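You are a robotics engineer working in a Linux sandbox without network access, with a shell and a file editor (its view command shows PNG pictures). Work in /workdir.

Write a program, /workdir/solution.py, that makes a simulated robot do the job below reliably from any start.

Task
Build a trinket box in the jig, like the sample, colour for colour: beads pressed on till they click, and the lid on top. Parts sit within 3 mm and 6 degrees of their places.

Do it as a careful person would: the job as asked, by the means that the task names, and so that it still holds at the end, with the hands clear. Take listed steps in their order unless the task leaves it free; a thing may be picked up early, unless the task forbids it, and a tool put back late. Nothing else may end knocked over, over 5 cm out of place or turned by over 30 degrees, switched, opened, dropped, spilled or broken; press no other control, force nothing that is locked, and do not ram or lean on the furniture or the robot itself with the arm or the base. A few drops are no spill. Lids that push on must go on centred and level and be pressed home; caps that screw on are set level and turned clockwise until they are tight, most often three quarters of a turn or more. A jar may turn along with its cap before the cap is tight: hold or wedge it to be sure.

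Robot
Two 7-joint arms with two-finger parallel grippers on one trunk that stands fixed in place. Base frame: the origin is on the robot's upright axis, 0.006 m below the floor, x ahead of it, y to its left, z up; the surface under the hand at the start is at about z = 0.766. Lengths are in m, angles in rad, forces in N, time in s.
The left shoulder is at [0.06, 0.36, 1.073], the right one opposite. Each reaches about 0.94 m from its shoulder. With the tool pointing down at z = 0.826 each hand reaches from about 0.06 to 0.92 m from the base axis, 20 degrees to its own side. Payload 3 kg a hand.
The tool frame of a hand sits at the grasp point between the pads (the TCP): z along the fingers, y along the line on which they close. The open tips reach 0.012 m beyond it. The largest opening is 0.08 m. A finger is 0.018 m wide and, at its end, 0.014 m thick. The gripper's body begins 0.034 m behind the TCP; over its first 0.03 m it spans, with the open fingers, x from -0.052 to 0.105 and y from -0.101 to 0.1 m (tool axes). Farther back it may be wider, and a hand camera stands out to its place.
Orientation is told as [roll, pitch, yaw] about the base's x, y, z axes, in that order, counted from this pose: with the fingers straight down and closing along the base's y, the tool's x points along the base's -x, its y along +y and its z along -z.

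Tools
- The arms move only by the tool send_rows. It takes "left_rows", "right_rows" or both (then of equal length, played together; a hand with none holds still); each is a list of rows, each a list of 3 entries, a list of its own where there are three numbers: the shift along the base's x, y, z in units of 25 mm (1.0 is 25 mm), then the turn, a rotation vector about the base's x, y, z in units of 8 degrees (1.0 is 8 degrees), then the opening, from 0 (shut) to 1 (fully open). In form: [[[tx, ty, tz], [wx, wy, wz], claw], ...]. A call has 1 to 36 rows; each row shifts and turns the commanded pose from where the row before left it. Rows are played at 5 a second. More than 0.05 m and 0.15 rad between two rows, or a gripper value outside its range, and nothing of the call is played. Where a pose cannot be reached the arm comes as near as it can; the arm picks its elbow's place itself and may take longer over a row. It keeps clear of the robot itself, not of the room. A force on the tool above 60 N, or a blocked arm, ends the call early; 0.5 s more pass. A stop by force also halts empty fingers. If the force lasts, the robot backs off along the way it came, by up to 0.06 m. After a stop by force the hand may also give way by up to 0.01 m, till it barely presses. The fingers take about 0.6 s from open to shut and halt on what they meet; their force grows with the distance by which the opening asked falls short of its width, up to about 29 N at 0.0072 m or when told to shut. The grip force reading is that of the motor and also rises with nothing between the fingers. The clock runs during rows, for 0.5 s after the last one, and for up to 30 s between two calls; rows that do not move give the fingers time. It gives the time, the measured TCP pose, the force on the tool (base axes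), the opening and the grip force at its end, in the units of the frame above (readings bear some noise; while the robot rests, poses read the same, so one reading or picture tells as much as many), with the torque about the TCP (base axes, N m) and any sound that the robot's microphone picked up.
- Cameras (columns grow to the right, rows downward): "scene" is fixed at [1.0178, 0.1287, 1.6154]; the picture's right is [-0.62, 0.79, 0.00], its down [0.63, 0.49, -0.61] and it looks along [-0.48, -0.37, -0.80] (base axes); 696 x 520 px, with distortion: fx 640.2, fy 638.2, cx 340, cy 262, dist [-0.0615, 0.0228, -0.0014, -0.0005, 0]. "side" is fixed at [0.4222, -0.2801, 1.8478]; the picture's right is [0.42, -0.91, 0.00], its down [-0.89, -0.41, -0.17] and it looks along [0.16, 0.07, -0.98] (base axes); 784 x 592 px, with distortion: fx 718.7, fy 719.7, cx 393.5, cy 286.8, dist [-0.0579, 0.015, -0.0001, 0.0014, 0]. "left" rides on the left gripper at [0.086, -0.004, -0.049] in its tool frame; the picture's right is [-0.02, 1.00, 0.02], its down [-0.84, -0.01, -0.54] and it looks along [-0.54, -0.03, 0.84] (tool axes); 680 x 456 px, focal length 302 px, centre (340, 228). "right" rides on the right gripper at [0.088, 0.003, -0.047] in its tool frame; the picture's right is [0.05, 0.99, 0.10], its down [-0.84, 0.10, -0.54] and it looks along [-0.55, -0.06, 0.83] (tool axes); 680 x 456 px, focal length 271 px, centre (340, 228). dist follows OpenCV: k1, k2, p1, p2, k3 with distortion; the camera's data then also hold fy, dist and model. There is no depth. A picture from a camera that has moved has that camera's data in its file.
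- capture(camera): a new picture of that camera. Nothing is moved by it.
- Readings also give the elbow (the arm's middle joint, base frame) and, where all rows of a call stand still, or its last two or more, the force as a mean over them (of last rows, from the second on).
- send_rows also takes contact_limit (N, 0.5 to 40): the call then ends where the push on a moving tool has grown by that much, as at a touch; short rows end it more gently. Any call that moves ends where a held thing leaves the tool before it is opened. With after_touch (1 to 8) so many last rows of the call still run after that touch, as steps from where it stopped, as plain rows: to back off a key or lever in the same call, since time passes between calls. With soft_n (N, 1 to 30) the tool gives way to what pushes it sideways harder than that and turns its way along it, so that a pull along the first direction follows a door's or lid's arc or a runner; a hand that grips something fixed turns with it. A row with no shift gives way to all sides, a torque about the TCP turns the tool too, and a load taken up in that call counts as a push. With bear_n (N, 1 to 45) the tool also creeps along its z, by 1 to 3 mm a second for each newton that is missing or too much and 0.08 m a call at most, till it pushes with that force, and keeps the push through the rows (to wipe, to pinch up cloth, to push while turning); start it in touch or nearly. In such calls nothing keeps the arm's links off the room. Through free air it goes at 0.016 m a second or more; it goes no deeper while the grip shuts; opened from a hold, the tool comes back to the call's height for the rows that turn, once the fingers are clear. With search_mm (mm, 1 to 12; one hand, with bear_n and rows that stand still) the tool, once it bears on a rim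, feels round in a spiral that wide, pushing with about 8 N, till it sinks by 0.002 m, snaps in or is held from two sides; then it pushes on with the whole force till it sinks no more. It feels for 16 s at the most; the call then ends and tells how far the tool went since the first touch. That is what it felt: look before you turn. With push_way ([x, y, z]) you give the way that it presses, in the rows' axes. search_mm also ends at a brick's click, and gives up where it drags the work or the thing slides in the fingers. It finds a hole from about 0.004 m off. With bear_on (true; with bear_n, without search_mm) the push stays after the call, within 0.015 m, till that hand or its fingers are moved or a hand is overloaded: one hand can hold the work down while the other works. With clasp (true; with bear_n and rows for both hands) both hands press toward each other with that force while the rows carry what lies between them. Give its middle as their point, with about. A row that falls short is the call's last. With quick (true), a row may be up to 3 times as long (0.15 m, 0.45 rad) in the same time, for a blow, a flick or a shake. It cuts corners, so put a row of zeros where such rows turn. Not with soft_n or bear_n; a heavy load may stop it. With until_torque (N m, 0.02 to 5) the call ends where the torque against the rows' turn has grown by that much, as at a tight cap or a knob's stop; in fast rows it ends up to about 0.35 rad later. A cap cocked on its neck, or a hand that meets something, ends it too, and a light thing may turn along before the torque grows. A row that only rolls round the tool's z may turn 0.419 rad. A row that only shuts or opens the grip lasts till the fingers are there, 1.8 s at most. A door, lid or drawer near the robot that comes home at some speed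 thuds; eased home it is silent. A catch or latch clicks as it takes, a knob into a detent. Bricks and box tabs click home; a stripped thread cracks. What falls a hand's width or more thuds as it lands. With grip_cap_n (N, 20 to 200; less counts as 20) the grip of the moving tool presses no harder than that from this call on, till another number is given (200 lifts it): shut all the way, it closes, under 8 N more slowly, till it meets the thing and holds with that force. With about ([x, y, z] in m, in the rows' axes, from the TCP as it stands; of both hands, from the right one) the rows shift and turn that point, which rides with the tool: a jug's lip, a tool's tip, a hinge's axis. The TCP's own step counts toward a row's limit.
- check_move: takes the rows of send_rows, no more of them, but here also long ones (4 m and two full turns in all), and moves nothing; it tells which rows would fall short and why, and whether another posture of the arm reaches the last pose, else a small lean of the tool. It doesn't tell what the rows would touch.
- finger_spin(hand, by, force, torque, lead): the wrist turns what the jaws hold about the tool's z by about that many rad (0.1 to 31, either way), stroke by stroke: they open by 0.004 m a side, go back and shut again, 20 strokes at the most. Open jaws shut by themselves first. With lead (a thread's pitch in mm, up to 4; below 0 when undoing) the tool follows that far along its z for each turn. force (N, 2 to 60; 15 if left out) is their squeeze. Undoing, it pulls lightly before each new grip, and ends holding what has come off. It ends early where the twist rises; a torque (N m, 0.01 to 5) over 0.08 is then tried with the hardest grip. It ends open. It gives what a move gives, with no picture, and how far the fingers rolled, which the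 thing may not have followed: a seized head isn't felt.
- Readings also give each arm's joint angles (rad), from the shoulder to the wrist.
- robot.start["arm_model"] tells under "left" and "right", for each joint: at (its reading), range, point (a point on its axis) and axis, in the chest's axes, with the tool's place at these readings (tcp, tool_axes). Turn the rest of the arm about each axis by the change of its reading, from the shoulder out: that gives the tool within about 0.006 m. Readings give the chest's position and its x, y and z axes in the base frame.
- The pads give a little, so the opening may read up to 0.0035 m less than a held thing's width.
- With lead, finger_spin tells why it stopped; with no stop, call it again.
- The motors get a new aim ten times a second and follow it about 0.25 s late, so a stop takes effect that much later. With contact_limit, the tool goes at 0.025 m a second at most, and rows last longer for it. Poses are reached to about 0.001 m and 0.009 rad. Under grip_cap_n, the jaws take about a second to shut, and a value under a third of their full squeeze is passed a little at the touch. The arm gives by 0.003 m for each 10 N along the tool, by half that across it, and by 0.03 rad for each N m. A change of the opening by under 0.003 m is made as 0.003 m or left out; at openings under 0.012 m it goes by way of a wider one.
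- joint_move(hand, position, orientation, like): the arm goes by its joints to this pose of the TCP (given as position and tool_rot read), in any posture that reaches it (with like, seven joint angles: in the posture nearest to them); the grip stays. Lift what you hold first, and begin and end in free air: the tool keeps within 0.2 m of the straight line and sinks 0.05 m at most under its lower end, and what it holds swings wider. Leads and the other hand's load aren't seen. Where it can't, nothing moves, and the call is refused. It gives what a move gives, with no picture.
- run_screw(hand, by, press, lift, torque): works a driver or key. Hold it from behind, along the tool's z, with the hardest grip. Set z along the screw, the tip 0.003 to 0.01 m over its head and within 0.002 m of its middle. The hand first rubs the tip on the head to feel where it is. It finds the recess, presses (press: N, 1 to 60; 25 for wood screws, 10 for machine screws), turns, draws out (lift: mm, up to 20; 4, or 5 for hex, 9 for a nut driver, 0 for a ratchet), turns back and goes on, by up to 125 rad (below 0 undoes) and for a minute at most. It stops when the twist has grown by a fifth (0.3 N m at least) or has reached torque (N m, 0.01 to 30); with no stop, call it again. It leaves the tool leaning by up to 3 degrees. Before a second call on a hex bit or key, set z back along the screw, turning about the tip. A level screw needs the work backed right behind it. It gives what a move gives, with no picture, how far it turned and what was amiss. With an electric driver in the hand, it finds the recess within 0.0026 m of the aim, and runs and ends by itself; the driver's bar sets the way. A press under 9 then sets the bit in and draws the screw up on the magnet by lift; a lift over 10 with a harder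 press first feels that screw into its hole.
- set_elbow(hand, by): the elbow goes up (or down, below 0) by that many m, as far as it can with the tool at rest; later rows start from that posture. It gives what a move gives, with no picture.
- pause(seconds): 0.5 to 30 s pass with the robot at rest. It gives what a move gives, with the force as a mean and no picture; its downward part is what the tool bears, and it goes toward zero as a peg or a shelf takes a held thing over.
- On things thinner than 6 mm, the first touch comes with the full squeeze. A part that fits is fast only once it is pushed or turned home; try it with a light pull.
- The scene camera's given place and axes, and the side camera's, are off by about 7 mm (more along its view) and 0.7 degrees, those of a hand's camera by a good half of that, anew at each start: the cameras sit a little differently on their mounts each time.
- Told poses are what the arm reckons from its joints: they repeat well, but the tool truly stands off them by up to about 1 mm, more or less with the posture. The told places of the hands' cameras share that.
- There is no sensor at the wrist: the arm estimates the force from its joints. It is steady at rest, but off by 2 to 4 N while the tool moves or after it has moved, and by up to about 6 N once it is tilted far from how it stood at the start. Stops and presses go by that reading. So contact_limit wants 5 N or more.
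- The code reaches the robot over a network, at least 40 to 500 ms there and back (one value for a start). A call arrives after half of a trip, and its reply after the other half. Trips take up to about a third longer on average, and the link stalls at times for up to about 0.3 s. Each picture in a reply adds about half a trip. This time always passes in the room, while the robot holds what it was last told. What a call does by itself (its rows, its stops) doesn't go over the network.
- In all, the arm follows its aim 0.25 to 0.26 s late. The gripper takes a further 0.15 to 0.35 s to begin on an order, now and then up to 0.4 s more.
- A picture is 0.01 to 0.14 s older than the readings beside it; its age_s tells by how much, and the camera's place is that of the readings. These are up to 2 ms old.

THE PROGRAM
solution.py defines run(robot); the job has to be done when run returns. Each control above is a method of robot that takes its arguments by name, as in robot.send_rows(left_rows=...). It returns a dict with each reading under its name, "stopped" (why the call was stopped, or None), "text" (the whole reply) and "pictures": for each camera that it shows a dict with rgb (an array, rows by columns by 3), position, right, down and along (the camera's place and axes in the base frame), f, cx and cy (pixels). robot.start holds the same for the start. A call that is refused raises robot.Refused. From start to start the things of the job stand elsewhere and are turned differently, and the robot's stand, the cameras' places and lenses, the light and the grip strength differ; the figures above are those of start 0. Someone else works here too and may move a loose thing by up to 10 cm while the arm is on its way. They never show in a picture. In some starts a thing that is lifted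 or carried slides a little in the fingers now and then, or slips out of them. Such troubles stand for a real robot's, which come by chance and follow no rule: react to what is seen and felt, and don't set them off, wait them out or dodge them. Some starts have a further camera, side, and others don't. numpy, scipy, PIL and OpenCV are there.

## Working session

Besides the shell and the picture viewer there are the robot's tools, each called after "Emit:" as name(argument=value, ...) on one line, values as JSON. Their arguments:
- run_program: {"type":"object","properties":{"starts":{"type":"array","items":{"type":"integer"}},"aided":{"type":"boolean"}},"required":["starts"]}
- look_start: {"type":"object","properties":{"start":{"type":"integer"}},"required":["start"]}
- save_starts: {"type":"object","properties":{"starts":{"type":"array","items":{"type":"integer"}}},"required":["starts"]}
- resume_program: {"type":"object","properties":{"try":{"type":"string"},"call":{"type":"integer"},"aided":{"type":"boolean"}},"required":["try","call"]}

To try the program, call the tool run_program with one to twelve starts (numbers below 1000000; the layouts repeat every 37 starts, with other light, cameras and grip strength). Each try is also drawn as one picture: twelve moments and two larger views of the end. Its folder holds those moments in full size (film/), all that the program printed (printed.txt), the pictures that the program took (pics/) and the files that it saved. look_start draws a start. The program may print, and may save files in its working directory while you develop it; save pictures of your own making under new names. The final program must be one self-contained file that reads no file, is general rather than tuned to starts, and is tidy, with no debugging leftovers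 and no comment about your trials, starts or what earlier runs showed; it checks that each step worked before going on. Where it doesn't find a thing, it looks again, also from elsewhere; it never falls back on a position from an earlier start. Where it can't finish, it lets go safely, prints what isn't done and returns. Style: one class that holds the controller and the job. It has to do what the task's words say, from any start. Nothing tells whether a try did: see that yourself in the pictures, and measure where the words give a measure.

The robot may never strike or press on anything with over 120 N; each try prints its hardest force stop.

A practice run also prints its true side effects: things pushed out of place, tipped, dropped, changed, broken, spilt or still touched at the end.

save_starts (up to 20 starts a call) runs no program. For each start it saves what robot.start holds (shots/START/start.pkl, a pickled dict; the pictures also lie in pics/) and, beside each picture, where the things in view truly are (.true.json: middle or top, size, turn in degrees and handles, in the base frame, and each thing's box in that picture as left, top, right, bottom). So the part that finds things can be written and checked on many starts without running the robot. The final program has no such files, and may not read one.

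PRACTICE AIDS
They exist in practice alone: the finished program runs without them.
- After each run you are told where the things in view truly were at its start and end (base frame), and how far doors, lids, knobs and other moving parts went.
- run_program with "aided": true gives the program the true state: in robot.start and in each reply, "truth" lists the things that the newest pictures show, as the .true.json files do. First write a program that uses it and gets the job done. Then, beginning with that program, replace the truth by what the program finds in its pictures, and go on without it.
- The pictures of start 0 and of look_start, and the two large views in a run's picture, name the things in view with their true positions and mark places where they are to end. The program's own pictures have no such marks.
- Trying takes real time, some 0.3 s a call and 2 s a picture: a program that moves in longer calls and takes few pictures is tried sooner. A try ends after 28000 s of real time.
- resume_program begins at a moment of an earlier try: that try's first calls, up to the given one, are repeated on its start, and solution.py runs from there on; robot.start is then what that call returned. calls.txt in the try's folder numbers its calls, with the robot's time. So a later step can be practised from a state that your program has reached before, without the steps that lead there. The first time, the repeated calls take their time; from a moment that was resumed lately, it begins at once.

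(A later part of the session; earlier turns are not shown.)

```bash
cd /workdir && cat src/d_vision.py src/e_arm.py
```

```text
# ---------------------------------------------------------------- pictures

def view_of(picture):
    """A picture with its camera's pose and lens."""
    frame = pose(picture['position'])
    frame[:3, :3] = Rotation.from_matrix(np.c_[picture['right'], picture['down'], picture['along']]).as_matrix()
    rgb = np.asarray(picture['rgb'], np.float32)
    return Record(rgb=rgb, frame=frame, focal=np.array([picture['f'], picture.get('fy', picture['f'])]),
                  centre=np.array([picture['cx'], picture['cy']]), bulge=picture.get('dist', (0, 0))[:2],
                  clear=np.ones(rgb.shape[:2], np.float32), in_front=[])


def pixels(view, in_camera):
    flat = in_camera[..., :2] / np.maximum(in_camera[..., 2:], 0.005)
    square = np.minimum((flat ** 2).sum(-1, keepdims=True), 1)
    return flat * (1 + view.bulge[0] * square + view.bulge[1] * square ** 2) * view.focal + view.centre


def project(view, points):
    return pixels(view, apply(inv(view.frame), points))


def read(image, at):
    """An image's values at a 2-d array of pixel positions; zero outside of it."""
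    return cv2.remap(image, at.astype(np.float32), None, cv2.INTER_LINEAR)


def read_at(view, image, points):
    return read(image, project(view, points)[None])[0]


def blanked(view, boxes, margin):
    """The part of a picture that is clear of the hand and of these boxes."""
    mask = view.clear.copy()
    for box in boxes:
        cv2.fillConvexPoly(mask, cv2.convexHull(project(view, corners(box, margin)).round().astype(np.int32)), 0)
    return mask


def level_grid(area, z, step):
    x, y = np.meshgrid(np.arange(*area[0], step), np.arange(*area[1], step), indexing='ij')
    return np.dstack([x, y, np.full_like(x, z)])


def around(frame, distance):
    return [(middle - distance, middle + distance) for middle in frame[:2, 3]]


def tints(rgb):
    """Redness and yellowness, which hardly depend on brightness."""
    red, green, blue = np.moveaxis(np.log(rgb + 0.06), -1, 0)
    return red - green, (red + green) / 2 - blue


def paper_colour(view, grid):
    """The commonest pale colour at a grid of points: that of the paper on the table."""
    at = project(view, grid)
    seen = read(view.rgb, at)[read(view.clear, at) > 0.99]
    if len(seen) < 200:
        seen = view.rgb[::4, ::4].reshape(-1, 3)
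    seen = seen[seen.sum(1) >= np.percentile(seen.sum(1), 35)]
    red, yellow = tints(seen / 200)
    count, reds, yellows = np.histogram2d(red, yellow, 60, [(-0.45, 0.45)] * 2)
    i, j = np.unravel_index(cv2.GaussianBlur(count, (0, 0), 1.5).argmax(), count.shape)
    off = np.hypot(red - reds[i:i + 2].mean(), yellow - yellows[j:j + 2].mean())
    return np.median(seen[off <= max(0.04, off.min())], axis=0)


def sort_colours(view, paper):
    """Balance a picture on the paper's colour and mark the kit's colours in it."""
    view.balanced = view.rgb / paper.astype(np.float32)
    smooth = cv2.GaussianBlur(view.balanced, (0, 0), 0.8)
    red, yellow = tints(smooth)
    hue, depth = np.arctan2(yellow, red) / DEG, np.hypot(red, yellow)
    ranges = {'red': (-62, 38, 0.17), 'green': (112, 175, 0.3), 'plain': (52, 108, 0.17), 'bead': (68, 104, 0.62)}
    view.colours = {name: ((hue > low) & (hue <= high) & (depth > least)).astype(np.float32)
                    for name, (low, high, least) in ranges.items()}
    view.colours['paper'] = ((depth < 0.14) & (smooth.mean(2) > 0.45)).astype(np.float32)
    view.colours['dark'] = ((smooth.mean(2) < 0.4) & (red < 0.05)).astype(np.float32)


def pinkness(balanced):
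    """Above zero for pink and below it for purple, also where a picture is too bright."""
    red, green, blue = np.moveaxis(np.log(balanced + 0.06), -1, 0)
    return green - blue + 1.5 * (red - blue) + 0.33


# ---------------------------------------------------------------- finding by colour

def patch(length, width, at=(0, 0)):
    """Points that fill a rectangle."""
    x, y = np.meshgrid(np.arange(0.5, length) - length / 2, np.arange(0.5, width) - width / 2)
    return np.c_[x.ravel(), y.ravel()] + at


def disc(outer, inner=0, at=(0, 0)):
    points = patch(2 * outer, 2 * outer)
    return points[(norm(points, axis=1) < outer) & (norm(points, axis=1) >= inner)] + at


def both_sides(points):
    return np.vstack([points, -points])


def bar_pattern(colour):
    """A pattern lists (colour, points, weight): where a thing seen from above has a colour, and where not."""
    return [(colour, patch(108, 10), 1), (colour, both_sides(patch(100, 5, (0, 14))), -0.45),
            (colour, both_sides(patch(8, 12, (63, 0))), -0.25)]


BEAD_PATTERN = [('bead', disc(7), 0.6), ('bead', disc(17, 12), -0.6), ('plain', disc(7), 0.4), ('plain', disc(17, 12), -0.4)]
LID_PATTERN = [('red', disc(21), 0.5), ('plain', both_sides(patch(26, 70, (42, 0))), 0.5),
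               ('plain', both_sides(patch(110, 8, (0, 44))), -0.2), ('plain', both_sides(patch(8, 70, (64, 0))), -0.2)]
SAMPLE_PATTERN = [('red', disc(21), 0.35), ('plain', both_sides(patch(26, 70, (42, 0))), 0.2),
                  ('bead', np.vstack([disc(6, at=seat[:2, 3]) for seat in BEAD_SEATS]), 0.45),
                  ('bead', both_sides(patch(60, 10, (0, HOLE))), -0.3)]
JIG_PATTERN = [('plain', patch(140, 140), 0.5), ('red', disc(25), -1),
               ('plain', both_sides(np.vstack([patch(140, 10, (0, 66)), patch(10, 140, (66, 0))])), 0.5),
               ('plain', both_sides(np.vstack([patch(160, 10, (0, 79)), patch(10, 160, (79, 0))])), -1)]

# Kind, colour, pattern, its height, step of its turns, room that one takes, and how many there are.
SOUGHT = [('lid', None, LID_PATTERN, LID_TOP, 6, (70, 50), 1),
          ('bar', 'red', bar_pattern('red'), 7, 4, (80, 11), 4),
          ('bar', 'green', bar_pattern('green'), 7, 4, (80, 11), 2),
          ('bar', 'plain', bar_pattern('plain'), 7, 4, (80, 11), 2),
          ('bead', None, BEAD_PATTERN, 9, 180, (13, 13), 4)]


def match(view, pattern, area, z, scale, yaws, mask=None, step=2 * MM):
    """How well a pattern fits at each place of a level area: the places, scores and best turns."""
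    grid = level_grid(area, z, step)
    at = project(view, grid)
    mask = view.clear if mask is None else mask
    maps = {colour: read(view.colours[colour] * mask, at) for colour, _, _ in pattern}
    half = int(max(norm(points, axis=1).max() for _, points, _ in pattern) * scale / step) + 2
    scores = []
    for yaw in yaws:
        kernels = {colour: np.zeros((2 * half + 1,) * 2, np.float32) for colour in maps}
        for colour, points, weight in pattern:
            cells = np.round(points @ pose(yaw=yaw)[:2, :2].T * scale / step).astype(int) + half
            np.add.at(kernels[colour], tuple(cells.T), weight / len(points))
        scores.append(sum(cv2.filter2D(maps[colour], -1, kernels[colour], borderType=cv2.BORDER_CONSTANT)
                          for colour in maps))
    return grid, np.max(scores, 0), np.asarray(yaws)[np.argmax(scores, 0)]


def peaks(matched, least, spacing, most):
    """The best matches as (score, pose); none lies within another's spacing (along it, across it)."""
    grid, score, yaw = matched
    found = []
    while len(found) < most and score.max() > least:
        best = np.unravel_index(score.argmax(), score.shape)
        found.append((float(score[best]), pose(grid[best], yaw[best])))
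        score = np.where((abs(apply(inv(found[-1][1]), grid)[..., :2]) < spacing).all(-1), 0, score)
    return found


# ---------------------------------------------------------------- measuring by edges

def hidden_by(boxes, points, eye, slack):
    """Which points have one of the boxes between them and the eye, farther off than slack."""
    hidden = np.zeros(len(points), bool)
    for middle, half in boxes:
        into = inv(middle)
        start = apply(into, points)
        way = apply(into, eye) - start
        way = way / norm(way, axis=1, keepdims=True) + 1e-12
        a, b = (-half - start) / way, (half - start) / way
        hidden |= np.maximum(np.minimum(a, b).max(1), slack) < np.maximum(a, b).min(1)
    return hidden


def visible_edges(view, drawing, to_camera, spacing):
    """Points along the edges that the camera sees, and the edges' directions in the picture."""
    points, ahead = [], []
    for kind, line in drawing.edges:
        if kind == 'hull':
            hull = cv2.convexHull(pixels(view, apply(to_camera, line)).astype(np.float32), returnPoints=False)
            line = line[np.append(hull, hull[0])]
        run = np.r_[0, np.cumsum(norm(np.diff(line, axis=0), axis=1))]
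        stops = np.arange(spacing / 2, run[-1] - 0.05, spacing)
        for out, at in ((points, stops), (ahead, stops + 0.05)):
            out.append(np.column_stack([np.interp(at, run, column) for column in line.T]))
    points, ahead = np.vstack(points), np.vstack(ahead)
    in_camera = apply(to_camera, points)
    at = pixels(view, in_camera)
    keep = ((at > 4) & (at < np.array(view.clear.shape[::-1]) - 5)).all(1)
    keep &= ~hidden_by(view.in_front, in_camera, np.zeros(3), 0)
    if len(drawing.solids) > 1:
        keep &= ~hidden_by(drawing.solids, points, inv(to_camera)[:3, 3], 0.8)
    along = pixels(view, apply(to_camera, ahead[keep])) - at[keep]
    return points[keep], along / (norm(along, axis=1, keepdims=True) + 1e-12)


def edge_profiles(shots, x, spread, offsets, spacing):
    """For each edge point: how it moves across its edge with the unknowns, and the contrast along that way."""
    slopes, contrasts = [np.zeros((0, len(x)))], [np.zeros((0, len(offsets)))]
    for view, drawing, place in shots:
        points, along = visible_edges(view, drawing, place(x), spacing)
        if not len(points):
            continue
        at = pixels(view, apply(place(x), points))
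        across = along[:, ::-1] * (-1, 1)
        slopes.append(np.column_stack([((pixels(view, apply(place(x + step), points)) - at) * across).sum(1) * 100
                                       for step in np.diag(spread) / 100]))
        line = at[:, None] + across[:, None] * offsets[:, None]
        line = np.clip(line, 1, np.array(view.clear.shape[::-1]) - 2)
        colour = sum(read(view.balanced, line + side * along[:, None]) for side in (-1, 0, 1)) / 3
        change = gaussian_filter1d(colour, 1.3, axis=1, order=1) / (offsets[1] - offsets[0])
        contrasts.append(norm(change - 0.5 * change.mean(2, keepdims=True), axis=2))
    return np.vstack(slopes), np.vstack(contrasts)


def edginess(contrast):
    return contrast ** 2 / (contrast ** 2 + 0.025 ** 2)


def search_step(slope, contrast, offsets):
    """The step, in spreads, that lays the most points on edges: a random search that narrows down."""
    chance = np.random.default_rng(0)
    some = chance.permutation(len(slope))[:500]
    slope, strength = slope[some], np.sqrt(np.minimum(contrast[some], 0.15))
    tries = chance.normal(size=(1500, slope.shape[1]))
    for _ in range(5):
        shift = (tries @ slope.T - offsets[0]) / (offsets[1] - offsets[0])
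        blurred = gaussian_filter1d(strength, max(1.0, 0.2 * np.median(shift.std(0))), axis=1)
        score = blurred[np.arange(len(slope)), np.clip(shift.round().astype(int), 0, len(offsets) - 1)].mean(1)
        best = tries[np.argsort(-score * (1 - 0.002 * (tries ** 2).sum(1)))[:30]]
        tries = np.repeat(best, 20, axis=0) + chance.normal(size=(600, 30)) @ (best - best.mean(0)) * 0.08
    return best[:5].mean(0)


def fit(shots, spread, search=10, spacing=1.5):
    """Find the unknowns that lay drawings on the edges in pictures.

    A shot is (view, drawing, place), where place(unknowns) takes the drawing into the camera's frame.
    The unknowns are expected near zero, within their spread. Edges are first sought `search` pixels wide.
    Gives the unknowns and the share of the drawings' edges that was found.
    """
    spread = np.asarray(spread, float)
    x = np.zeros(len(spread))
    if search:
        offsets = np.arange(-search, search + 0.1, 0.5)
        slope, contrast = edge_profiles(shots, x, spread, offsets, spacing)
        if len(slope) < 12:
            return x, 0.0
        x = search_step(slope, contrast, offsets) * spread
    offsets = np.arange(-5, 5.1, 0.5)
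    for reach in (3, 2, 1.5, 1.5):
        slope, contrast = edge_profiles(shots, x, spread, offsets, spacing)
        if len(slope) < 12:
            return x, 0.0
        before, here, after = contrast[:, :-2], contrast[:, 1:-1], contrast[:, 2:]
        merit = here * (here >= before) * (here > after) * np.exp(-(offsets[1:-1] / reach) ** 2)
        pick = np.arange(len(slope)), merit.argmax(1)
        bend = np.minimum(before[pick] - 2 * here[pick] + after[pick], -1e-9)
        found = offsets[1:-1][pick[1]] + 0.25 * np.clip((before[pick] - after[pick]) / bend, -1, 1)
        step = np.zeros(len(x))
        for _ in range(6):
            weight = 0.5 * edginess(here[pick]) / (1 + ((slope @ step - found) * 2 / reach) ** 2) ** 2
            step = np.linalg.solve(slope.T @ (slope * weight[:, None]) + np.eye(len(x)),
                                   slope.T @ (weight * found) - x / spread)
        x = x + step * spread
    return x, float(np.mean(edginess(here[pick]) * (abs(slope @ step - found) < 1)))


# ---------------------------------------------------------------- what an arm can do

def tool_pose(at, yaw, lean=0.0, roll=0.0):
    """The tool pointing down, its camera behind it as seen along yaw; lean raises the camera."""
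    return pose(at, yaw, 0, roll) @ pose(pitch=np.pi + lean)


def shoulder(hand):
    return np.array([0.06, 0.36 * SIDE[hand], 1.073])


def bearing(hand, point):
    way = point - shoulder(hand)
    return np.arctan2(way[1], way[0])


def posture(hand, tool):
    """How far the arm is from being stretched, and the angle of its last joint."""
    x, y, z = apply(inv(tool), shoulder(hand)) + (0, 0, TOOL_LENGTH)
    middle = np.mean(TWIST_RANGE)
    return (ARM_LENGTH - np.hypot(np.hypot(x, y) - WRIST_OFFSET, z),
            middle + wrapped(SIDE[hand] * np.arctan2(y, x) - middle))


def strain(hand, tool):
    """A cost that grows near the arm's limits and is infinite beyond them."""
    slack, twist = posture(hand, tool)
    spare = min(twist - TWIST_RANGE[0], TWIST_RANGE[1] - twist)
    if slack < 0 or spare < 0:
        return np.inf
    return 3 * max(0, 1 - slack / 0.012) ** 2 + 2 * max(0, 1 - spare / 0.3) ** 2


def within_reach(hand, tool, slack=4 * MM):
    """This pose, drawn level toward the shoulder as far as needed."""
    inward = -pose(yaw=bearing(hand, tool[:3, 3]))[:3, 0]
    for _ in range(6):
        tool = shifted(tool, inward * max(0, slack - posture(hand, tool)[0]))
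    return tool


def swing_and_turn(hand, tool):
    """The tool's tilt, as a rotation vector, and its yaw, counted the way that the wrist can go."""
    axis = np.cross((0, 0, -1), tool[:3, 2])
    swing = axis / (norm(axis) + 1e-12) * np.arctan2(norm(axis), -tool[2, 2])
    yaw = yaw_of(Rotation.from_rotvec(-swing).as_matrix() @ tool[:3, :3])
    middle = bearing(hand, tool[:3, 3]) + SIDE[hand] * np.mean(TWIST_RANGE)
    return swing, middle + wrapped(yaw - middle)


def glide(hand, start, end, stride):
    """Poses, one a row, that lead from start to end and ease in and out."""
    (swing_a, yaw_a), (swing_b, yaw_b) = swing_and_turn(hand, start), swing_and_turn(hand, end)
    way = end[:3, 3] - start[:3, 3]
    rows = max(norm(way) / stride, np.hypot(norm(swing_b - swing_a), yaw_b - yaw_a) / 0.125)
    steps = np.r_[0.5, np.ones(max(0, int(np.ceil(rows - 1.25)))), 0.5, 0.25]
    poses = []
    for share in np.cumsum(steps) / steps.sum():
        tool = tool_pose(start[:3, 3] + share * way, yaw_a + share * (yaw_b - yaw_a))
        tool[:3, :3] = Rotation.from_rotvec(swing_a + share * (swing_b - swing_a)).as_matrix() @ tool[:3, :3]
        poses.append(tool)
    return poses


def filled(boxes, step=5 * MM):
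    """Points on the sides and tops of boxes."""
    points = []
    for middle, half in boxes:
        grid = np.stack(np.meshgrid(*[np.linspace(-1, 1, int(2 * size / step) + 2) for size in half]), -1)
        points.append(apply(middle, grid[(abs(grid[..., :2]).max(-1) == 1) | (grid[..., 2] == 1)] * half))
    return np.vstack(points)


def clearance(boxes, points):
    """The least distance from points to boxes that lie along the axes."""
    return min(np.sqrt((np.maximum(abs(points - middle[:3, 3]) - half, 0) ** 2).sum(1).min(initial=1.0))
               for middle, half in boxes)


def hand_room(hand, tool, gap, points):
    """The least distance from points to the fingers, the hand and the wrist."""
    local = apply(inv(tool), points)
    x, y, _ = apply(inv(tool), shoulder(hand))
    wrist = np.r_[np.array([x, y]) * WRIST_OFFSET / np.hypot(x, y), -TOOL_LENGTH]
    above = local[local[:, 2] < -0.025]
    return min(clearance(finger_blocks(gap), local[abs(local[:, 0]) < 0.02]), clearance(HAND_BLOCKS, above),
               norm(above - wrist, axis=1).min(initial=1.0) - 0.085)


def crowding(room):
    """A cost that grows as the hand's room shrinks and is infinite without any."""
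    return np.inf if room < 0.5 * MM else 3 * max(0, 1 - room / (5 * MM)) ** 2


# ---------------------------------------------------------------- grips

def grip(cost, lean, tip_height, offset=0, yaw=0, firm=True):
    """The tool's pose in a part's frame, the fingertips so many millimetres over the part's underside."""
    height = tip_height + 12 * np.cos(lean * DEG) + 9 * abs(np.sin(lean * DEG))
    return Record(cost=cost, firm=firm, tool=tool_pose((offset * MM, 0, height * MM), yaw * DEG, lean * DEG), name=(lean, tip_height, offset, yaw))


GRIPS = {'bar': [grip(0.05 * abs(lean) + 0.05 * abs(offset - 8) + 0.8 * (tip - 2), lean, tip, offset,
                      firm=tip == 2 and lean >= 0 and 0 < offset < 35)
                 for lean, tip, offset in product((0, 10, 20, 30, 38, 45, -15), (2, 7.5), (8, 19, 30, 42, -10, -30))],
         'bead': [grip(0.05 * abs(lean - 20), lean, 2.5, firm=lean >= 0) for lean in (20, 10, 30, 0, 40, -15)],
         'lid': [grip(0.05 * abs(lean - 10), lean, 14, yaw=yaw) for lean, yaw in product((10, 0, 25, 38), range(0, 180, 30))]}
GRIP_WIDTH = {'bar': BAR_WIDTH, 'bead': 2 * BEAD_RADIUS, 'lid': 2 * KNOB_RADIUS}
TURNS = {'bar': (0, 180), 'bead': range(0, 360, 15), 'lid': (0, 180)}       # that leave a part the same
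SKEWS = {'bar': (0, -15, 15, -30, 30), 'bead': (0,), 'lid': (0,)}           # that closing fingers set right
ROLLS = {'bar': sorted(range(-32, 33, 4), key=abs), 'bead': (0,), 'lid': (0,)}   # that the dowels set right
# How far a part may sit off in the fingers: along the tool's axes, then its own yaw, pitch and roll.
PLAY = {kind: np.multiply(play, [MM] * 3 + [DEG] * 3) for kind, play in
        {'bar': (1.5, 0.6, 1.2, 0.4, 2.5, 0.4), 'bead': (1.2, 0.6, 0.8, 0.01, 0.01, 0.01), 'lid': (1.5, 0.6, 1.2, 3, 2, 2)}.items()}
```

```bash
cd /workdir && cat src/f_ctrl.py src/g_calib.py
```

```text
# ---------------------------------------------------------------- the controller and the job

class Mishap(Exception):
    """Something went otherwise than planned."""


class BoxBuilder:
    def __init__(self, robot):
        self.robot = robot
        self.state = robot.start
        self.claw = {hand: 1.0 for hand in SIDE}
        self.aim = {hand: self.tool(hand) for hand in SIDE}
        self.working = 'right'
        self.held = None
        self.last_view = None
        self.told_mount = {hand: inv(self.tool(hand)) @ view_of(robot.start['pictures'][hand]).frame for hand in SIDE}
        self.mount = dict(self.told_mount)
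        self.table = ROUGH_TABLE
        self.scale = 0.97 * MM      # metres to a millimetre of the drawings
        self.jig = None
        self.floor = None
        self.sample = None
        self.loose = []
        self.built = []
        self.clutter = np.zeros((0, 3))

    # ------------------------------------------------------------ moving

    def tool(self, hand):
        roll, pitch, yaw = self.state[hand + '_tool_rot']
        return pose(self.state[hand + '_position'], yaw, pitch, roll) @ pose(pitch=np.pi)

    def gap(self, hand):
        return self.state[hand + '_finger_gap']

    def follow(self, hand, poses, rest=0, **options):
        """Send the tool through poses, one a row, and let it rest for some rows. True if nothing stopped it."""
        poses = [self.aim[hand]] + poses
        poses += poses[-1:] * rest
        rows = [[((b[:3, 3] - a[:3, 3]) / ROW_SHIFT).tolist(), (turn_between(a, b) / ROW_TURN).tolist(), self.claw[hand]]
                for a, b in zip(poses, poses[1:])]
        for first in range(0, len(rows), MAX_ROWS):
            self.state = self.robot.send_rows(**{hand + '_rows': rows[first:first + MAX_ROWS]}, **options)
            if self.state['stopped']:
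                self.aim[hand] = self.tool(hand)
                return False
        self.aim[hand] = poses[-1]
        return True

    def mend_aim(self, hand):
        """A free tool at rest stands where it was told to, but for the arm's finest step: learn that place from it."""
        aim, tool = self.aim[hand], self.tool(hand)
        shift, turn = tool[:3, 3] - aim[:3, 3], turn_between(aim, tool)
        share = 0.3 if norm(shift) < 1.2 * MM and norm(turn) < 0.6 * DEG else 1.0
        if share == 1: dbg('aim off', (shift * 1000).round(1), (turn / DEG).round(1))
        self.aim[hand] = shifted(aim, share * shift)
        self.aim[hand][:3, :3] = Rotation.from_rotvec(share * turn).as_matrix() @ aim[:3, :3]

    def go(self, hand, path, rest):
        """Follow a path through free air."""
        if not self.follow(hand, path, rest):
            raise Mishap(f'the {hand} arm was stopped: {self.state["stopped"]}')
        if rest > 1:
            self.mend_aim(hand)

    def move(self, hand, to, stride=0.02, rest=2):
        self.go(hand, glide(hand, self.aim[hand], to, stride), rest)

    def lower(self, hand, to, force=7, stride=0.005):
        """Go down to a pose, slowly and only until a touch; gives the height that was left."""
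        self.follow(hand, glide(hand, self.aim[hand], to, stride), 1, contact_limit=force)
        return self.tool(hand)[2, 3] - to[2, 3]

    def overhead(self, hand, tool):
        return within_reach(hand, raised(tool, max(0, self.table + TRAVEL_HEIGHT - tool[2, 3])))

    def rise(self, hand):
        if self.aim[hand][2, 3] < self.table + TRAVEL_HEIGHT - 5 * MM:
            top = raised(self.aim[hand], self.table + TRAVEL_HEIGHT - self.aim[hand][2, 3])
            self.go(hand, [within_reach(hand, tool, 0) for tool in glide(hand, self.aim[hand], top, 0.016)], 2)

    def travel(self, hand, to):
        """With the other hand out of the way, go up, across above everything, and down to a pose."""
        if self.working not in (None, hand):
            self.park(self.working)
        self.working = hand
        self.rise(hand)
        above = self.overhead(hand, to)
        path = [within_reach(hand, tool) for tool in glide(hand, self.aim[hand], above, 0.036)]
        self.go(hand, path + (glide(hand, above, to, 0.02) if norm(above - to) > 0 else []), 2)

    def park(self, hand):
        self.travel(hand, tool_pose((0.38, 0.42 * SIDE[hand], self.table + 0.27), 0))
        self.working = None

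    def set_gap(self, hand, gap):
        self.claw[hand] = gap / FULL_GAP
        self.follow(hand, [], 3)

    # ------------------------------------------------------------ looking

    def sized(self, frame):
        """What takes a drawing's millimetres to a thing at this pose."""
        return frame @ np.diag([self.scale] * 3 + [1])

    def in_metres(self, frame):
        return shifted(frame, frame[:3, 3] * (self.scale - 1))

    def seat_of(self, step):
        return self.floor @ self.in_metres(step.seat)

    def entry_height(self, step):
        """How far over its seat a part first meets the dowels, or the lid the beads."""
        return ((WALL_TOP + BEAD_HEIGHT if step.kind == 'lid' else DOWEL_TOP) - step.seat[2, 3]) * self.scale

    def developed(self, camera, picture):
        """A picture with its camera's calibrated pose, what the hand hides of it, and its colours."""
        view = view_of(picture)
        if camera in SIDE:
            view.tool = view.frame @ inv(self.told_mount[camera])
            view.frame = view.tool @ self.mount[camera]
            blocks = finger_blocks(self.gap(camera)) + HAND_BLOCKS[:1]
            view.in_front = [(inv(self.mount[camera]) @ middle, half + MM) for middle, half in blocks]
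            view.clear = blanked(view, [(view.tool @ middle, half) for middle, half in blocks], 2 * MM)
        grid = level_grid(WORK_AREA, self.table, 4 * MM) if self.jig is None else apply(self.jig, level_grid(PAPER, 0, 3 * MM))
        sort_colours(view, paper_colour(view, grid))
        return view

    def look(self, camera):
        self.last_view = self.developed(camera, self.robot.capture(camera=camera)['pictures'][camera])
        return self.last_view

    def look_at(self, hand, point, tool, height=TRAVEL_HEIGHT):
        """With the tool turned as given, take a picture that has a point well clear of the fingers."""
        tool = raised(tool, self.table + height - tool[2, 3])
        camera = tool @ self.mount[hand]
        ray = camera[:3, :3] @ (0, -0.2, 1)
        hit = camera[:3, 3] + ray * (point[2] - camera[2, 3]) / ray[2]
        self.travel(hand, within_reach(hand, shifted(tool, point - hit)))
        return self.look(hand)

    # ------------------------------------------------------------ the jig and the cameras

    def jig_candidates(self, views):
        """Places that look like the jig in these pictures, the likeliest first."""
        votes = 0
        for view in views:
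            grid, score, _ = match(view, JIG_PATTERN, WORK_AREA, self.table, self.scale,
                                   np.arange(-45, 45, 10) * DEG, step=5 * MM)
            votes = votes + cv2.dilate(np.maximum(score, 0), np.ones((7, 7))) ** 3
        votes = cv2.GaussianBlur(votes, (0, 0), 2)
        return [at for _, at in peaks((grid, votes, votes * 0), 0.03, (0.1, 0.1), 3)]

    def jig_in(self, view, near):
        """The floor's pose by one picture, and the share of its edges that bear it out."""
        guesses = []
        for z in self.table + np.arange(-0.032, 0.025, 0.006):
            guesses += peaks(match(view, JIG_PATTERN, around(near, 0.15), z, self.scale, np.arange(-45, 45, 3) * DEG),
                             0.3, (0.1, 0.1), 1)
        results = [(None, 0.0)]
        drawing = assembled([(DRAWINGS['floor'], pose()), (DRAWINGS['jig'], pose())])
        for (_, guess), turn in product(sorted(guesses, key=lambda found: -found[0])[:3], (0, np.pi / 2)):
            def at(x):
                return guess @ pose(x[:3], turn + x[3])
            x, share = fit([(view, drawing, lambda x: inv(view.frame) @ self.sized(at(x)))],
                           [2 * MM, 2 * MM, 4 * MM, 1.5 * DEG], spacing=3)
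            results.append((at(x), share))
        return max(results, key=lambda result: result[1])

    def calibrate(self, hand, near):
        """Look at the jig from five sides; find the camera's mounting, the jig's pose and the kit's size."""
        sights = []
        for turn, lean, height in ((-70, 20, 0.14), (0, 0, 0.115), (0, 0, 0.25), (90, -10, 0.125), (170, 35, 0.13)):
            yaw = bearing(hand, near[:3, 3]) - SIDE[hand] * turn * DEG
            view = self.look_at(hand, near[:3, 3], tool_pose(near[:3, 3], yaw, lean * DEG), height)
            floor, share = self.jig_in(view, near)
            if share > 0.55:
                sights.append((view, floor))
                near = floor
        if len(sights) < 4:
            return False

        def solved(x):
            return self.mount[hand] @ nudge(x[:6]), near @ pose(x[6:9], x[9]), self.scale * (1 + x[10])

        def place(x, view):
            mount, floor, scale = solved(x)
            return inv(view.tool @ mount) @ floor @ np.diag([scale] * 3 + [1])

        def misfit(x):
            marks = corners(block((-HOLE, HOLE), (-HOLE, HOLE), (0, SILL_TOP)))
            return np.r_[np.ravel([pixels(view, apply(place(x, view), marks)) - project(view, apply(self.sized(floor), marks))
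                                   for view, floor in sights]), x / spread]

        spread = np.r_[[5 * MM] * 3, [0.5 * DEG] * 3, [10 * MM] * 3, DEG, 0.04]
        drawing = assembled([(DRAWINGS['floor'], pose()), (DRAWINGS['jig'], pose())])
        rough = least_squares(misfit, spread * 0, x_scale=spread).x
        fine, share = fit([(view, drawing, lambda x, view=view: place(rough + x, view)) for view, _ in sights], spread, search=0)
        dbg('calib', hand, share, (rough + fine) / np.r_[[MM] * 3, [DEG] * 3, [MM] * 3, DEG, 1], fine / np.r_[[MM] * 3, [DEG] * 3, [MM] * 3, DEG, 1])
        self.mount[hand], self.jig, self.scale = solved(rough + fine)
        self.floor, self.table = self.jig, self.jig[2, 3]
        self.sights = sights
        return share > 0.55
```

```bash
cd /workdir && cat src/h_find.py src/i_plan.py
```

```text
    # ------------------------------------------------------------ the loose parts and the sample

    def solids(self, kind, frame):
        return [(frame @ self.in_metres(middle), half * self.scale) for middle, half in DRAWINGS[kind].solids]

    def standing(self, steps=None):
        """The solids of the jig, of what is built in it, and of the sample."""
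        boxes = self.solids('jig', self.jig) + self.solids('floor', self.floor)
        for step in self.built if steps is None else steps:
            boxes += self.solids(step.kind, self.seat_of(step))
        return boxes + ([] if self.sample is None else self.solids('sample', self.sample))

    def measure(self, view, kind, guess, search=8):
        """A thing's pose on the table by its edges, and the share of them that was found."""
        def at(x):
            return guess @ pose(x[:3], x[3])
        x, share = fit([(view, DRAWINGS[kind], lambda x: inv(view.frame) @ self.sized(at(x)))],
                       [2.5 * MM, 2.5 * MM, 0.3 * MM, 3 * DEG], search, spacing=1 if kind == 'bead' else 2)
        return at(x), share

    def by_holes(self, view, bar, along=25, across=7):
        """A bar's pose, slid to where its holes show best, and how much darker than their rims they are."""
        grid = level_grid([(-HOLE - along - 5, HOLE + along + 6), (-across - 5, across + 6)], BAR_HEIGHT, 1.0)
        light = np.log(read(view.rgb, project(view, apply(self.sized(bar), grid))).sum(2) + 30)
        rim = (abs(np.hypot(*np.mgrid[-5:6, -5:6]) - 4.6) < 0.5).astype(np.uint8)
        spot = np.maximum(cv2.erode(light, rim) - cv2.blur(light, (3, 3)), 0)[5:-5, 5:-5]
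        both = (spot[:-2 * HOLE] + spot[2 * HOLE:]) / 2
        i, j = np.unravel_index(both.argmax(), both.shape)
        return bar @ pose(np.array([i - along, j - across, 0]) * self.scale), both.max()

    def in_sight(self, view, kind, frame):
        """Whether a picture would show a thing at this pose whole and from well above."""
        points = np.vstack([corners(box) for box in self.solids(kind, frame)])
        return (apart(frame, view.frame) < SIGHT * (view.frame[2, 3] - self.table)
                and read_at(view, view.clear, points).min() > 0.5)

    def examined(self, view, kind, colour, guess):
        """The part that lies at about this pose, if there is one."""
        at, share = self.measure(view, kind, guess)
        upright = True
        if kind == 'bar':
            slid, depth = self.by_holes(view, at)
            upright = depth > 0.12
            if upright:
                at, share = self.measure(view, kind, slid, search=0)
        if share < (0.5 if kind == 'bead' else 0.68) or not self.in_sight(view, kind, at):
            return None
        if colour == 'red':
            top = apply(self.sized(at), np.c_[patch(70, 1), np.full(70, BAR_HEIGHT)])
            is_pink = pinkness(read_at(view, view.balanced, top)) @ read_at(view, view.colours['red'], top) > 0
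            colour = 'pink' if is_pink else 'purple'
        return Record(kind=kind, colour=colour, pose=at, upright=upright, share=share, view=view)

    def parts_in(self, view):
        """The loose parts that a picture shows well."""
        found = []
        area = around(view.frame, SIGHT * (view.frame[2, 3] - self.table) + 0.07)
        for kind, colour, pattern, height, turn_step, room, most in SOUGHT:
            boxes = self.standing() + [box for part in found for box in self.solids(part.kind, part.pose)]
            matched = match(view, pattern, area, self.table + height * self.scale, self.scale,
                            np.arange(0, 180, turn_step) * DEG, blanked(view, boxes, MM))
            for _, guess in peaks(matched, 0.5, np.multiply(room, MM), most + 3):
                guess = raised(guess, -height * self.scale)
                ahead, aside, _ = apply(inv(self.jig), guess[:3, 3])
                if abs(ahead) < 0.22 and abs(aside) < 0.52 and self.in_sight(view, kind, guess):
                    found += filter(None, [self.examined(view, kind, colour, guess)])
        return found

    def still_there(self, view, part):
        """False if a picture shows bare paper where a part was."""
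        top = np.c_[patch(9 if part.kind == 'bead' else 90, 3), np.full(27 if part.kind == 'bead' else 270, 9)]
        bare = read_at(view, view.colours['paper'] * blanked(view, self.standing(), MM), apply(self.sized(part.pose), top))
        return bare.mean() < 0.5 or not self.in_sight(view, part.kind, part.pose)

    def notice(self, view):
        """Bring the list of loose parts up to date with a picture."""
        found = self.parts_in(view)
        kept = [part for part in self.loose if self.still_there(view, part)
                and not any(apart(part.pose, new.pose) < 0.013 for new in found)]
        self.loose = found + kept

    def sample_in(self, view):
        """The sample's pose by one picture, and the share of its edges that bear it out."""
        matched = match(view, SAMPLE_PATTERN, WORK_AREA, self.table + (CARD + 74) * self.scale, self.scale,
                        np.arange(0, 180, 5) * DEG, step=3 * MM)
        return max([self.measure(view, 'sample', raised(guess, -74 * self.scale) @ pose(yaw=turn), search=12)
                    for _, guess in peaks(matched, 0.45, (0.1, 0.1), 2) for turn in (0, np.pi / 2)],
                   key=lambda result: result[1], default=(None, 0.0))

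    def layer_votes(self, view):
        """For each layer of the sample and each colour: how much of it a picture shows on the sample's sides."""
        votes = np.zeros((len(COLOURS), len(COLOURS)))
        for layer, side in product(range(len(COLOURS)), (-1, 1)):
            bar = self.sample @ self.in_metres(bar_seat(layer, side))
            face = apply(self.sized(bar), np.c_[patch(64, 1, (0, side * BAR_WIDTH / 2)), np.full(64, BAR_HEIGHT / 2)])
            to_eye = view.frame[:3, 3] - face.mean(0)
            if side * bar[:3, 1] @ to_eye > 0.3 * norm(to_eye):
                seen = {name: read_at(view, view.colours[name] * view.clear, face) for name in ('red', 'plain', 'green')}
                pink = pinkness(read_at(view, view.balanced, face)) > 0.3
                seen.update(pink=seen['red'] * pink, purple=seen['red'] * ~pink)
                votes[layer] += [seen[colour].mean() for colour in COLOURS]
        return votes

    def read_sample(self, views):
        """Find the sample, look at its sides, and give the colours of its layers from the bottom up."""
        sightings = [self.sample_in(view) for view in views]
        self.sample = max(sightings, key=lambda result: result[1])[0]
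        if self.sample is None:
            return None
        hand = 'left' if self.sample[1, 3] > self.jig[1, 3] else 'right'
        ahead = bearing(hand, self.sample[:3, 3])
        facing = ahead + wrapped(yaw_of(self.sample) - ahead, np.pi / 2)
        close = []
        for turn in (0, 90, -90, 20, 70):
            yaw = facing + SIDE[hand] * turn * DEG
            foot = apply(pose(self.sample[:3, 3], yaw), (-0.05, 0, 0.02))
            close.append(self.look_at(hand, foot, tool_pose(foot, yaw, -8 * DEG), 0.15))
            sightings.append(self.sample_in(close[-1]))
            self.sample, share = max(sightings, key=lambda result: result[1])
            votes = sum(self.layer_votes(view) for view in close)
            ranked = sorted((votes[range(len(order)), order].sum(), order) for order in permutations(range(len(COLOURS))))
            dbg('sample', share, self.sample[:3, 3], votes)
            if share > 0.5 and ranked[-1][0] - ranked[-2][0] > 1.3:
                return [COLOURS[index] for index in ranked[-1][1]]
        return None

    def survey(self, hands=('right', 'left'), turn=0.0):
        """Look over the table with each of these hands; gives the pictures."""
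        views = []
        for hand in hands:
            for aside in (0.0, 0.17, 0.33):
                point = apply(self.jig, (-0.035, SIDE[hand] * aside, 0))
                views.append(self.look_at(hand, point, tool_pose(point, yaw_of(self.jig) + turn, 12 * DEG), 0.21))
                self.notice(views[-1])
        return views

    def clutter_in(self, views):
        """Points on whatever stands behind the jig: all there that is neither paper nor a dark mat."""
        grid = apply(self.jig, level_grid([(0.105, 0.3), (-0.55, 0.3)], 0, 5 * MM))
        paper, dark = False, 0
        for view in views:
            at = project(view, grid)
            seen = read(view.clear, at) * (norm(grid - view.frame[:3, 3], axis=2) < 2.4 * (view.frame[2, 3] - self.table))
            paper |= cv2.erode(read(view.colours['paper'], at) * seen, np.ones((3, 3))) > 0.5
            dark += seen * (cv2.blur(read(view.colours['dark'], at), (3, 3)) - 0.5)
        taken = cv2.morphologyEx((~paper & (dark <= 0)).astype(np.uint8), cv2.MORPH_OPEN, np.ones((7, 7)), borderValue=0)
        feet = grid[::2, ::2][taken[::2, ::2] > 0]
        return np.vstack([feet + (0, 0, z) for z in np.linspace(0.01, CLUTTER_HEIGHT, 5)])

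    # ------------------------------------------------------------ planning

    def obstacles(self, near, but=None, steps=None):
        """Points on everything around a pose, except on one loose part."""
        boxes = self.standing(steps) + [box for part in self.loose if part is not but
                                        for box in self.solids(part.kind, part.pose)]
        points = np.vstack([filled([(middle, half + MM) for middle, half in boxes if half[2] > MM]), self.clutter])
        return points[norm(points - near[:3, 3], axis=1) < 0.3]

    def hold(self, kind, frame, hand, grip, points, skews=(0,)):
        """The best way for a hand to have this grip on a part on the table: cost, tool pose and opening."""
        best = Record(cost=np.inf)
        for skew, turn in product(skews, TURNS[kind]):
            tool = frame @ pose(yaw=(turn + skew) * DEG) @ grip.tool
            cost = strain(hand, tool) + 0.2 * abs(skew)
            if cost >= best.cost or skew and self.room_around(kind, frame @ pose(yaw=skew * DEG), points) < 2 * MM:
                continue
            width = (GRIP_WIDTH[kind] * self.scale + 0.02 * abs(np.sin(skew * DEG))) / np.cos(skew * DEG)
            for spare, tightness in ((0.014, 0), (0.008, 0.5), (0.004, 2)):
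                if cost + tightness < best.cost:
                    total = cost + tightness + crowding(hand_room(hand, tool, width + spare, points))
                    if total < best.cost:
                        best = Record(cost=total, tool=tool, opening=width + spare, part=tool @ inv(grip.tool))
        return best

    def room_around(self, kind, frame, points):
        return clearance(self.solids(kind, pose()), apply(inv(frame), points))

    def fitting(self, step, hand, grip, points):
        """The best way to bring a part to its seat with this grip: its turn and roll, and how far it slides by itself."""
        seat, best = self.seat_of(step), Record(cost=np.inf)
        entry = self.entry_height(step)
        opening = GRIP_WIDTH[step.kind] * self.scale + RELEASE
        for roll, turn in product(ROLLS[step.kind], TURNS[step.kind]):
            tilt = pose(yaw=turn * DEG, roll=roll * DEG)
            if roll:
                slides = [entry - TIP_DEPTH]
            else:
                slides = np.arange(0, max(MM, entry - 0.014), 3 * MM) if step.kind == 'bar' else [0.0]
            for slide in slides:
                tool = raised(seat, slide) @ tilt @ grip.tool
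                cost = max(strain(hand, tool), strain(hand, raised(tool, entry + HOVER - slide)))
                cost += 100 * slide + 0.4 * abs(roll) + (20 if roll else 0)
                if cost < best.cost:
                    cost += crowding(hand_room(hand, tool, opening, points))
                if cost < best.cost:
                    best = Record(cost=cost, tilt=tilt, slide=slide, rolled=bool(roll))
        return best

    def fittings(self, step):
        """All hands and grips with which a step can be done, the best first."""
        points = self.obstacles(self.seat_of(step))
        if step.kind == 'bead':
            points = points[(points[:, 2] > self.seat_of(step)[2, 3] + 2 * MM)
                            & (norm((points - self.seat_of(step)[:3, 3])[:, :2], axis=1) > 0.01)]
        ways = [Record(hand=hand, grip=grip, fit=self.fitting(step, hand, grip, points))
                for hand in SIDE for grip in GRIPS[step.kind] if grip.firm]
        return sorted((way for way in ways if way.fit.cost < np.inf), key=lambda way: way.grip.cost + way.fit.cost)

    def direct_plan(self, part, fittings, points):
        """The best way to take a part so that it can go straight to its seat."""
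        best = Record(cost=np.inf)
        for way in fittings:
            cost = way.grip.cost + way.fit.cost - fittings[0].grip.cost - fittings[0].fit.cost
            if cost < min(best.cost, DETOUR):
                take = self.hold(part.kind, part.pose, way.hand, way.grip, points)
                if cost + take.cost < best.cost:
                    best = Record(cost=cost + take.cost, part=part, hand=way.hand, grip=way.grip, take=take, fit=way.fit)
        return best

    def takings(self, part, steps=None):
        """All hands and grips with which a part can be taken up, the best first."""
        points = self.obstacles(part.pose, part, steps)
        ways = [Record(hand=hand, grip=grip, take=self.hold(part.kind, part.pose, hand, grip, points, SKEWS[part.kind]))
                for hand in SIDE for grip in GRIPS[part.kind]]
        return sorted((way for way in ways if way.take.cost < np.inf), key=lambda way: way.grip.cost + way.take.cost)

    def free_places(self, part):
        """Poses on the paper where a part would have room, each with the obstacles around it."""
        points = np.vstack([self.obstacles(self.jig @ pose((0, aside, 0)), part) for aside in (-0.2, 0.2)])
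        grid = apply(self.jig, level_grid(PAPER, 0, 0.01))
        room = np.minimum(cKDTree(points[:, :2]).query(grid[..., :2])[0], 0.08) - 0.1 * norm(grid - part.pose[:3, 3], axis=2)
        room -= 0.1 * abs(apply(inv(self.jig), grid)[..., 0] + 0.11)
        for _, spot in peaks((grid, room + 1, 0 * room), 0.5, (0.035, 0.035), 24):
            near = points[norm(points - spot[:3, 3], axis=1) < 0.25]
            for yaw in np.arange(0, TURNS[part.kind][1], 15) * DEG:
                place = spot @ pose(yaw=yaw)
                outline = np.vstack([corners(box) for box in self.solids(part.kind, inv(self.jig) @ place)])
                if outline[:, 0].min() > PAPER[0][0] - 0.012 and self.room_around(part.kind, place, near) > 0.012:
                    yield Record(kind=part.kind, pose=place), near

    def relay_plan(self, part, fittings=None):
        """The best way to lay a part down elsewhere, so that it is easily taken for one of these fittings."""
        best, takings = Record(cost=np.inf), self.takings(part)
        for moved, points in self.free_places(part) if takings else ():
            onward = self.direct_plan(moved, fittings[:8], points).cost if fittings else 0
            onward += 10 * (apart(moved.pose, self.jig) < NEAR_JIG)
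            for way in takings[:8]:
                cost = DETOUR + onward + way.grip.cost + way.take.cost
                if cost < best.cost:
                    put = self.hold(part.kind, moved.pose, way.hand, way.grip, points)
                    if cost + put.cost < best.cost:
                        best = Record(cost=cost + put.cost, part=part, hand=way.hand, grip=way.grip, take=way.take, fit=None, put=put)
            if best.cost < DETOUR + takings[0].grip.cost + takings[0].take.cost + 1:
                break
        return best
```

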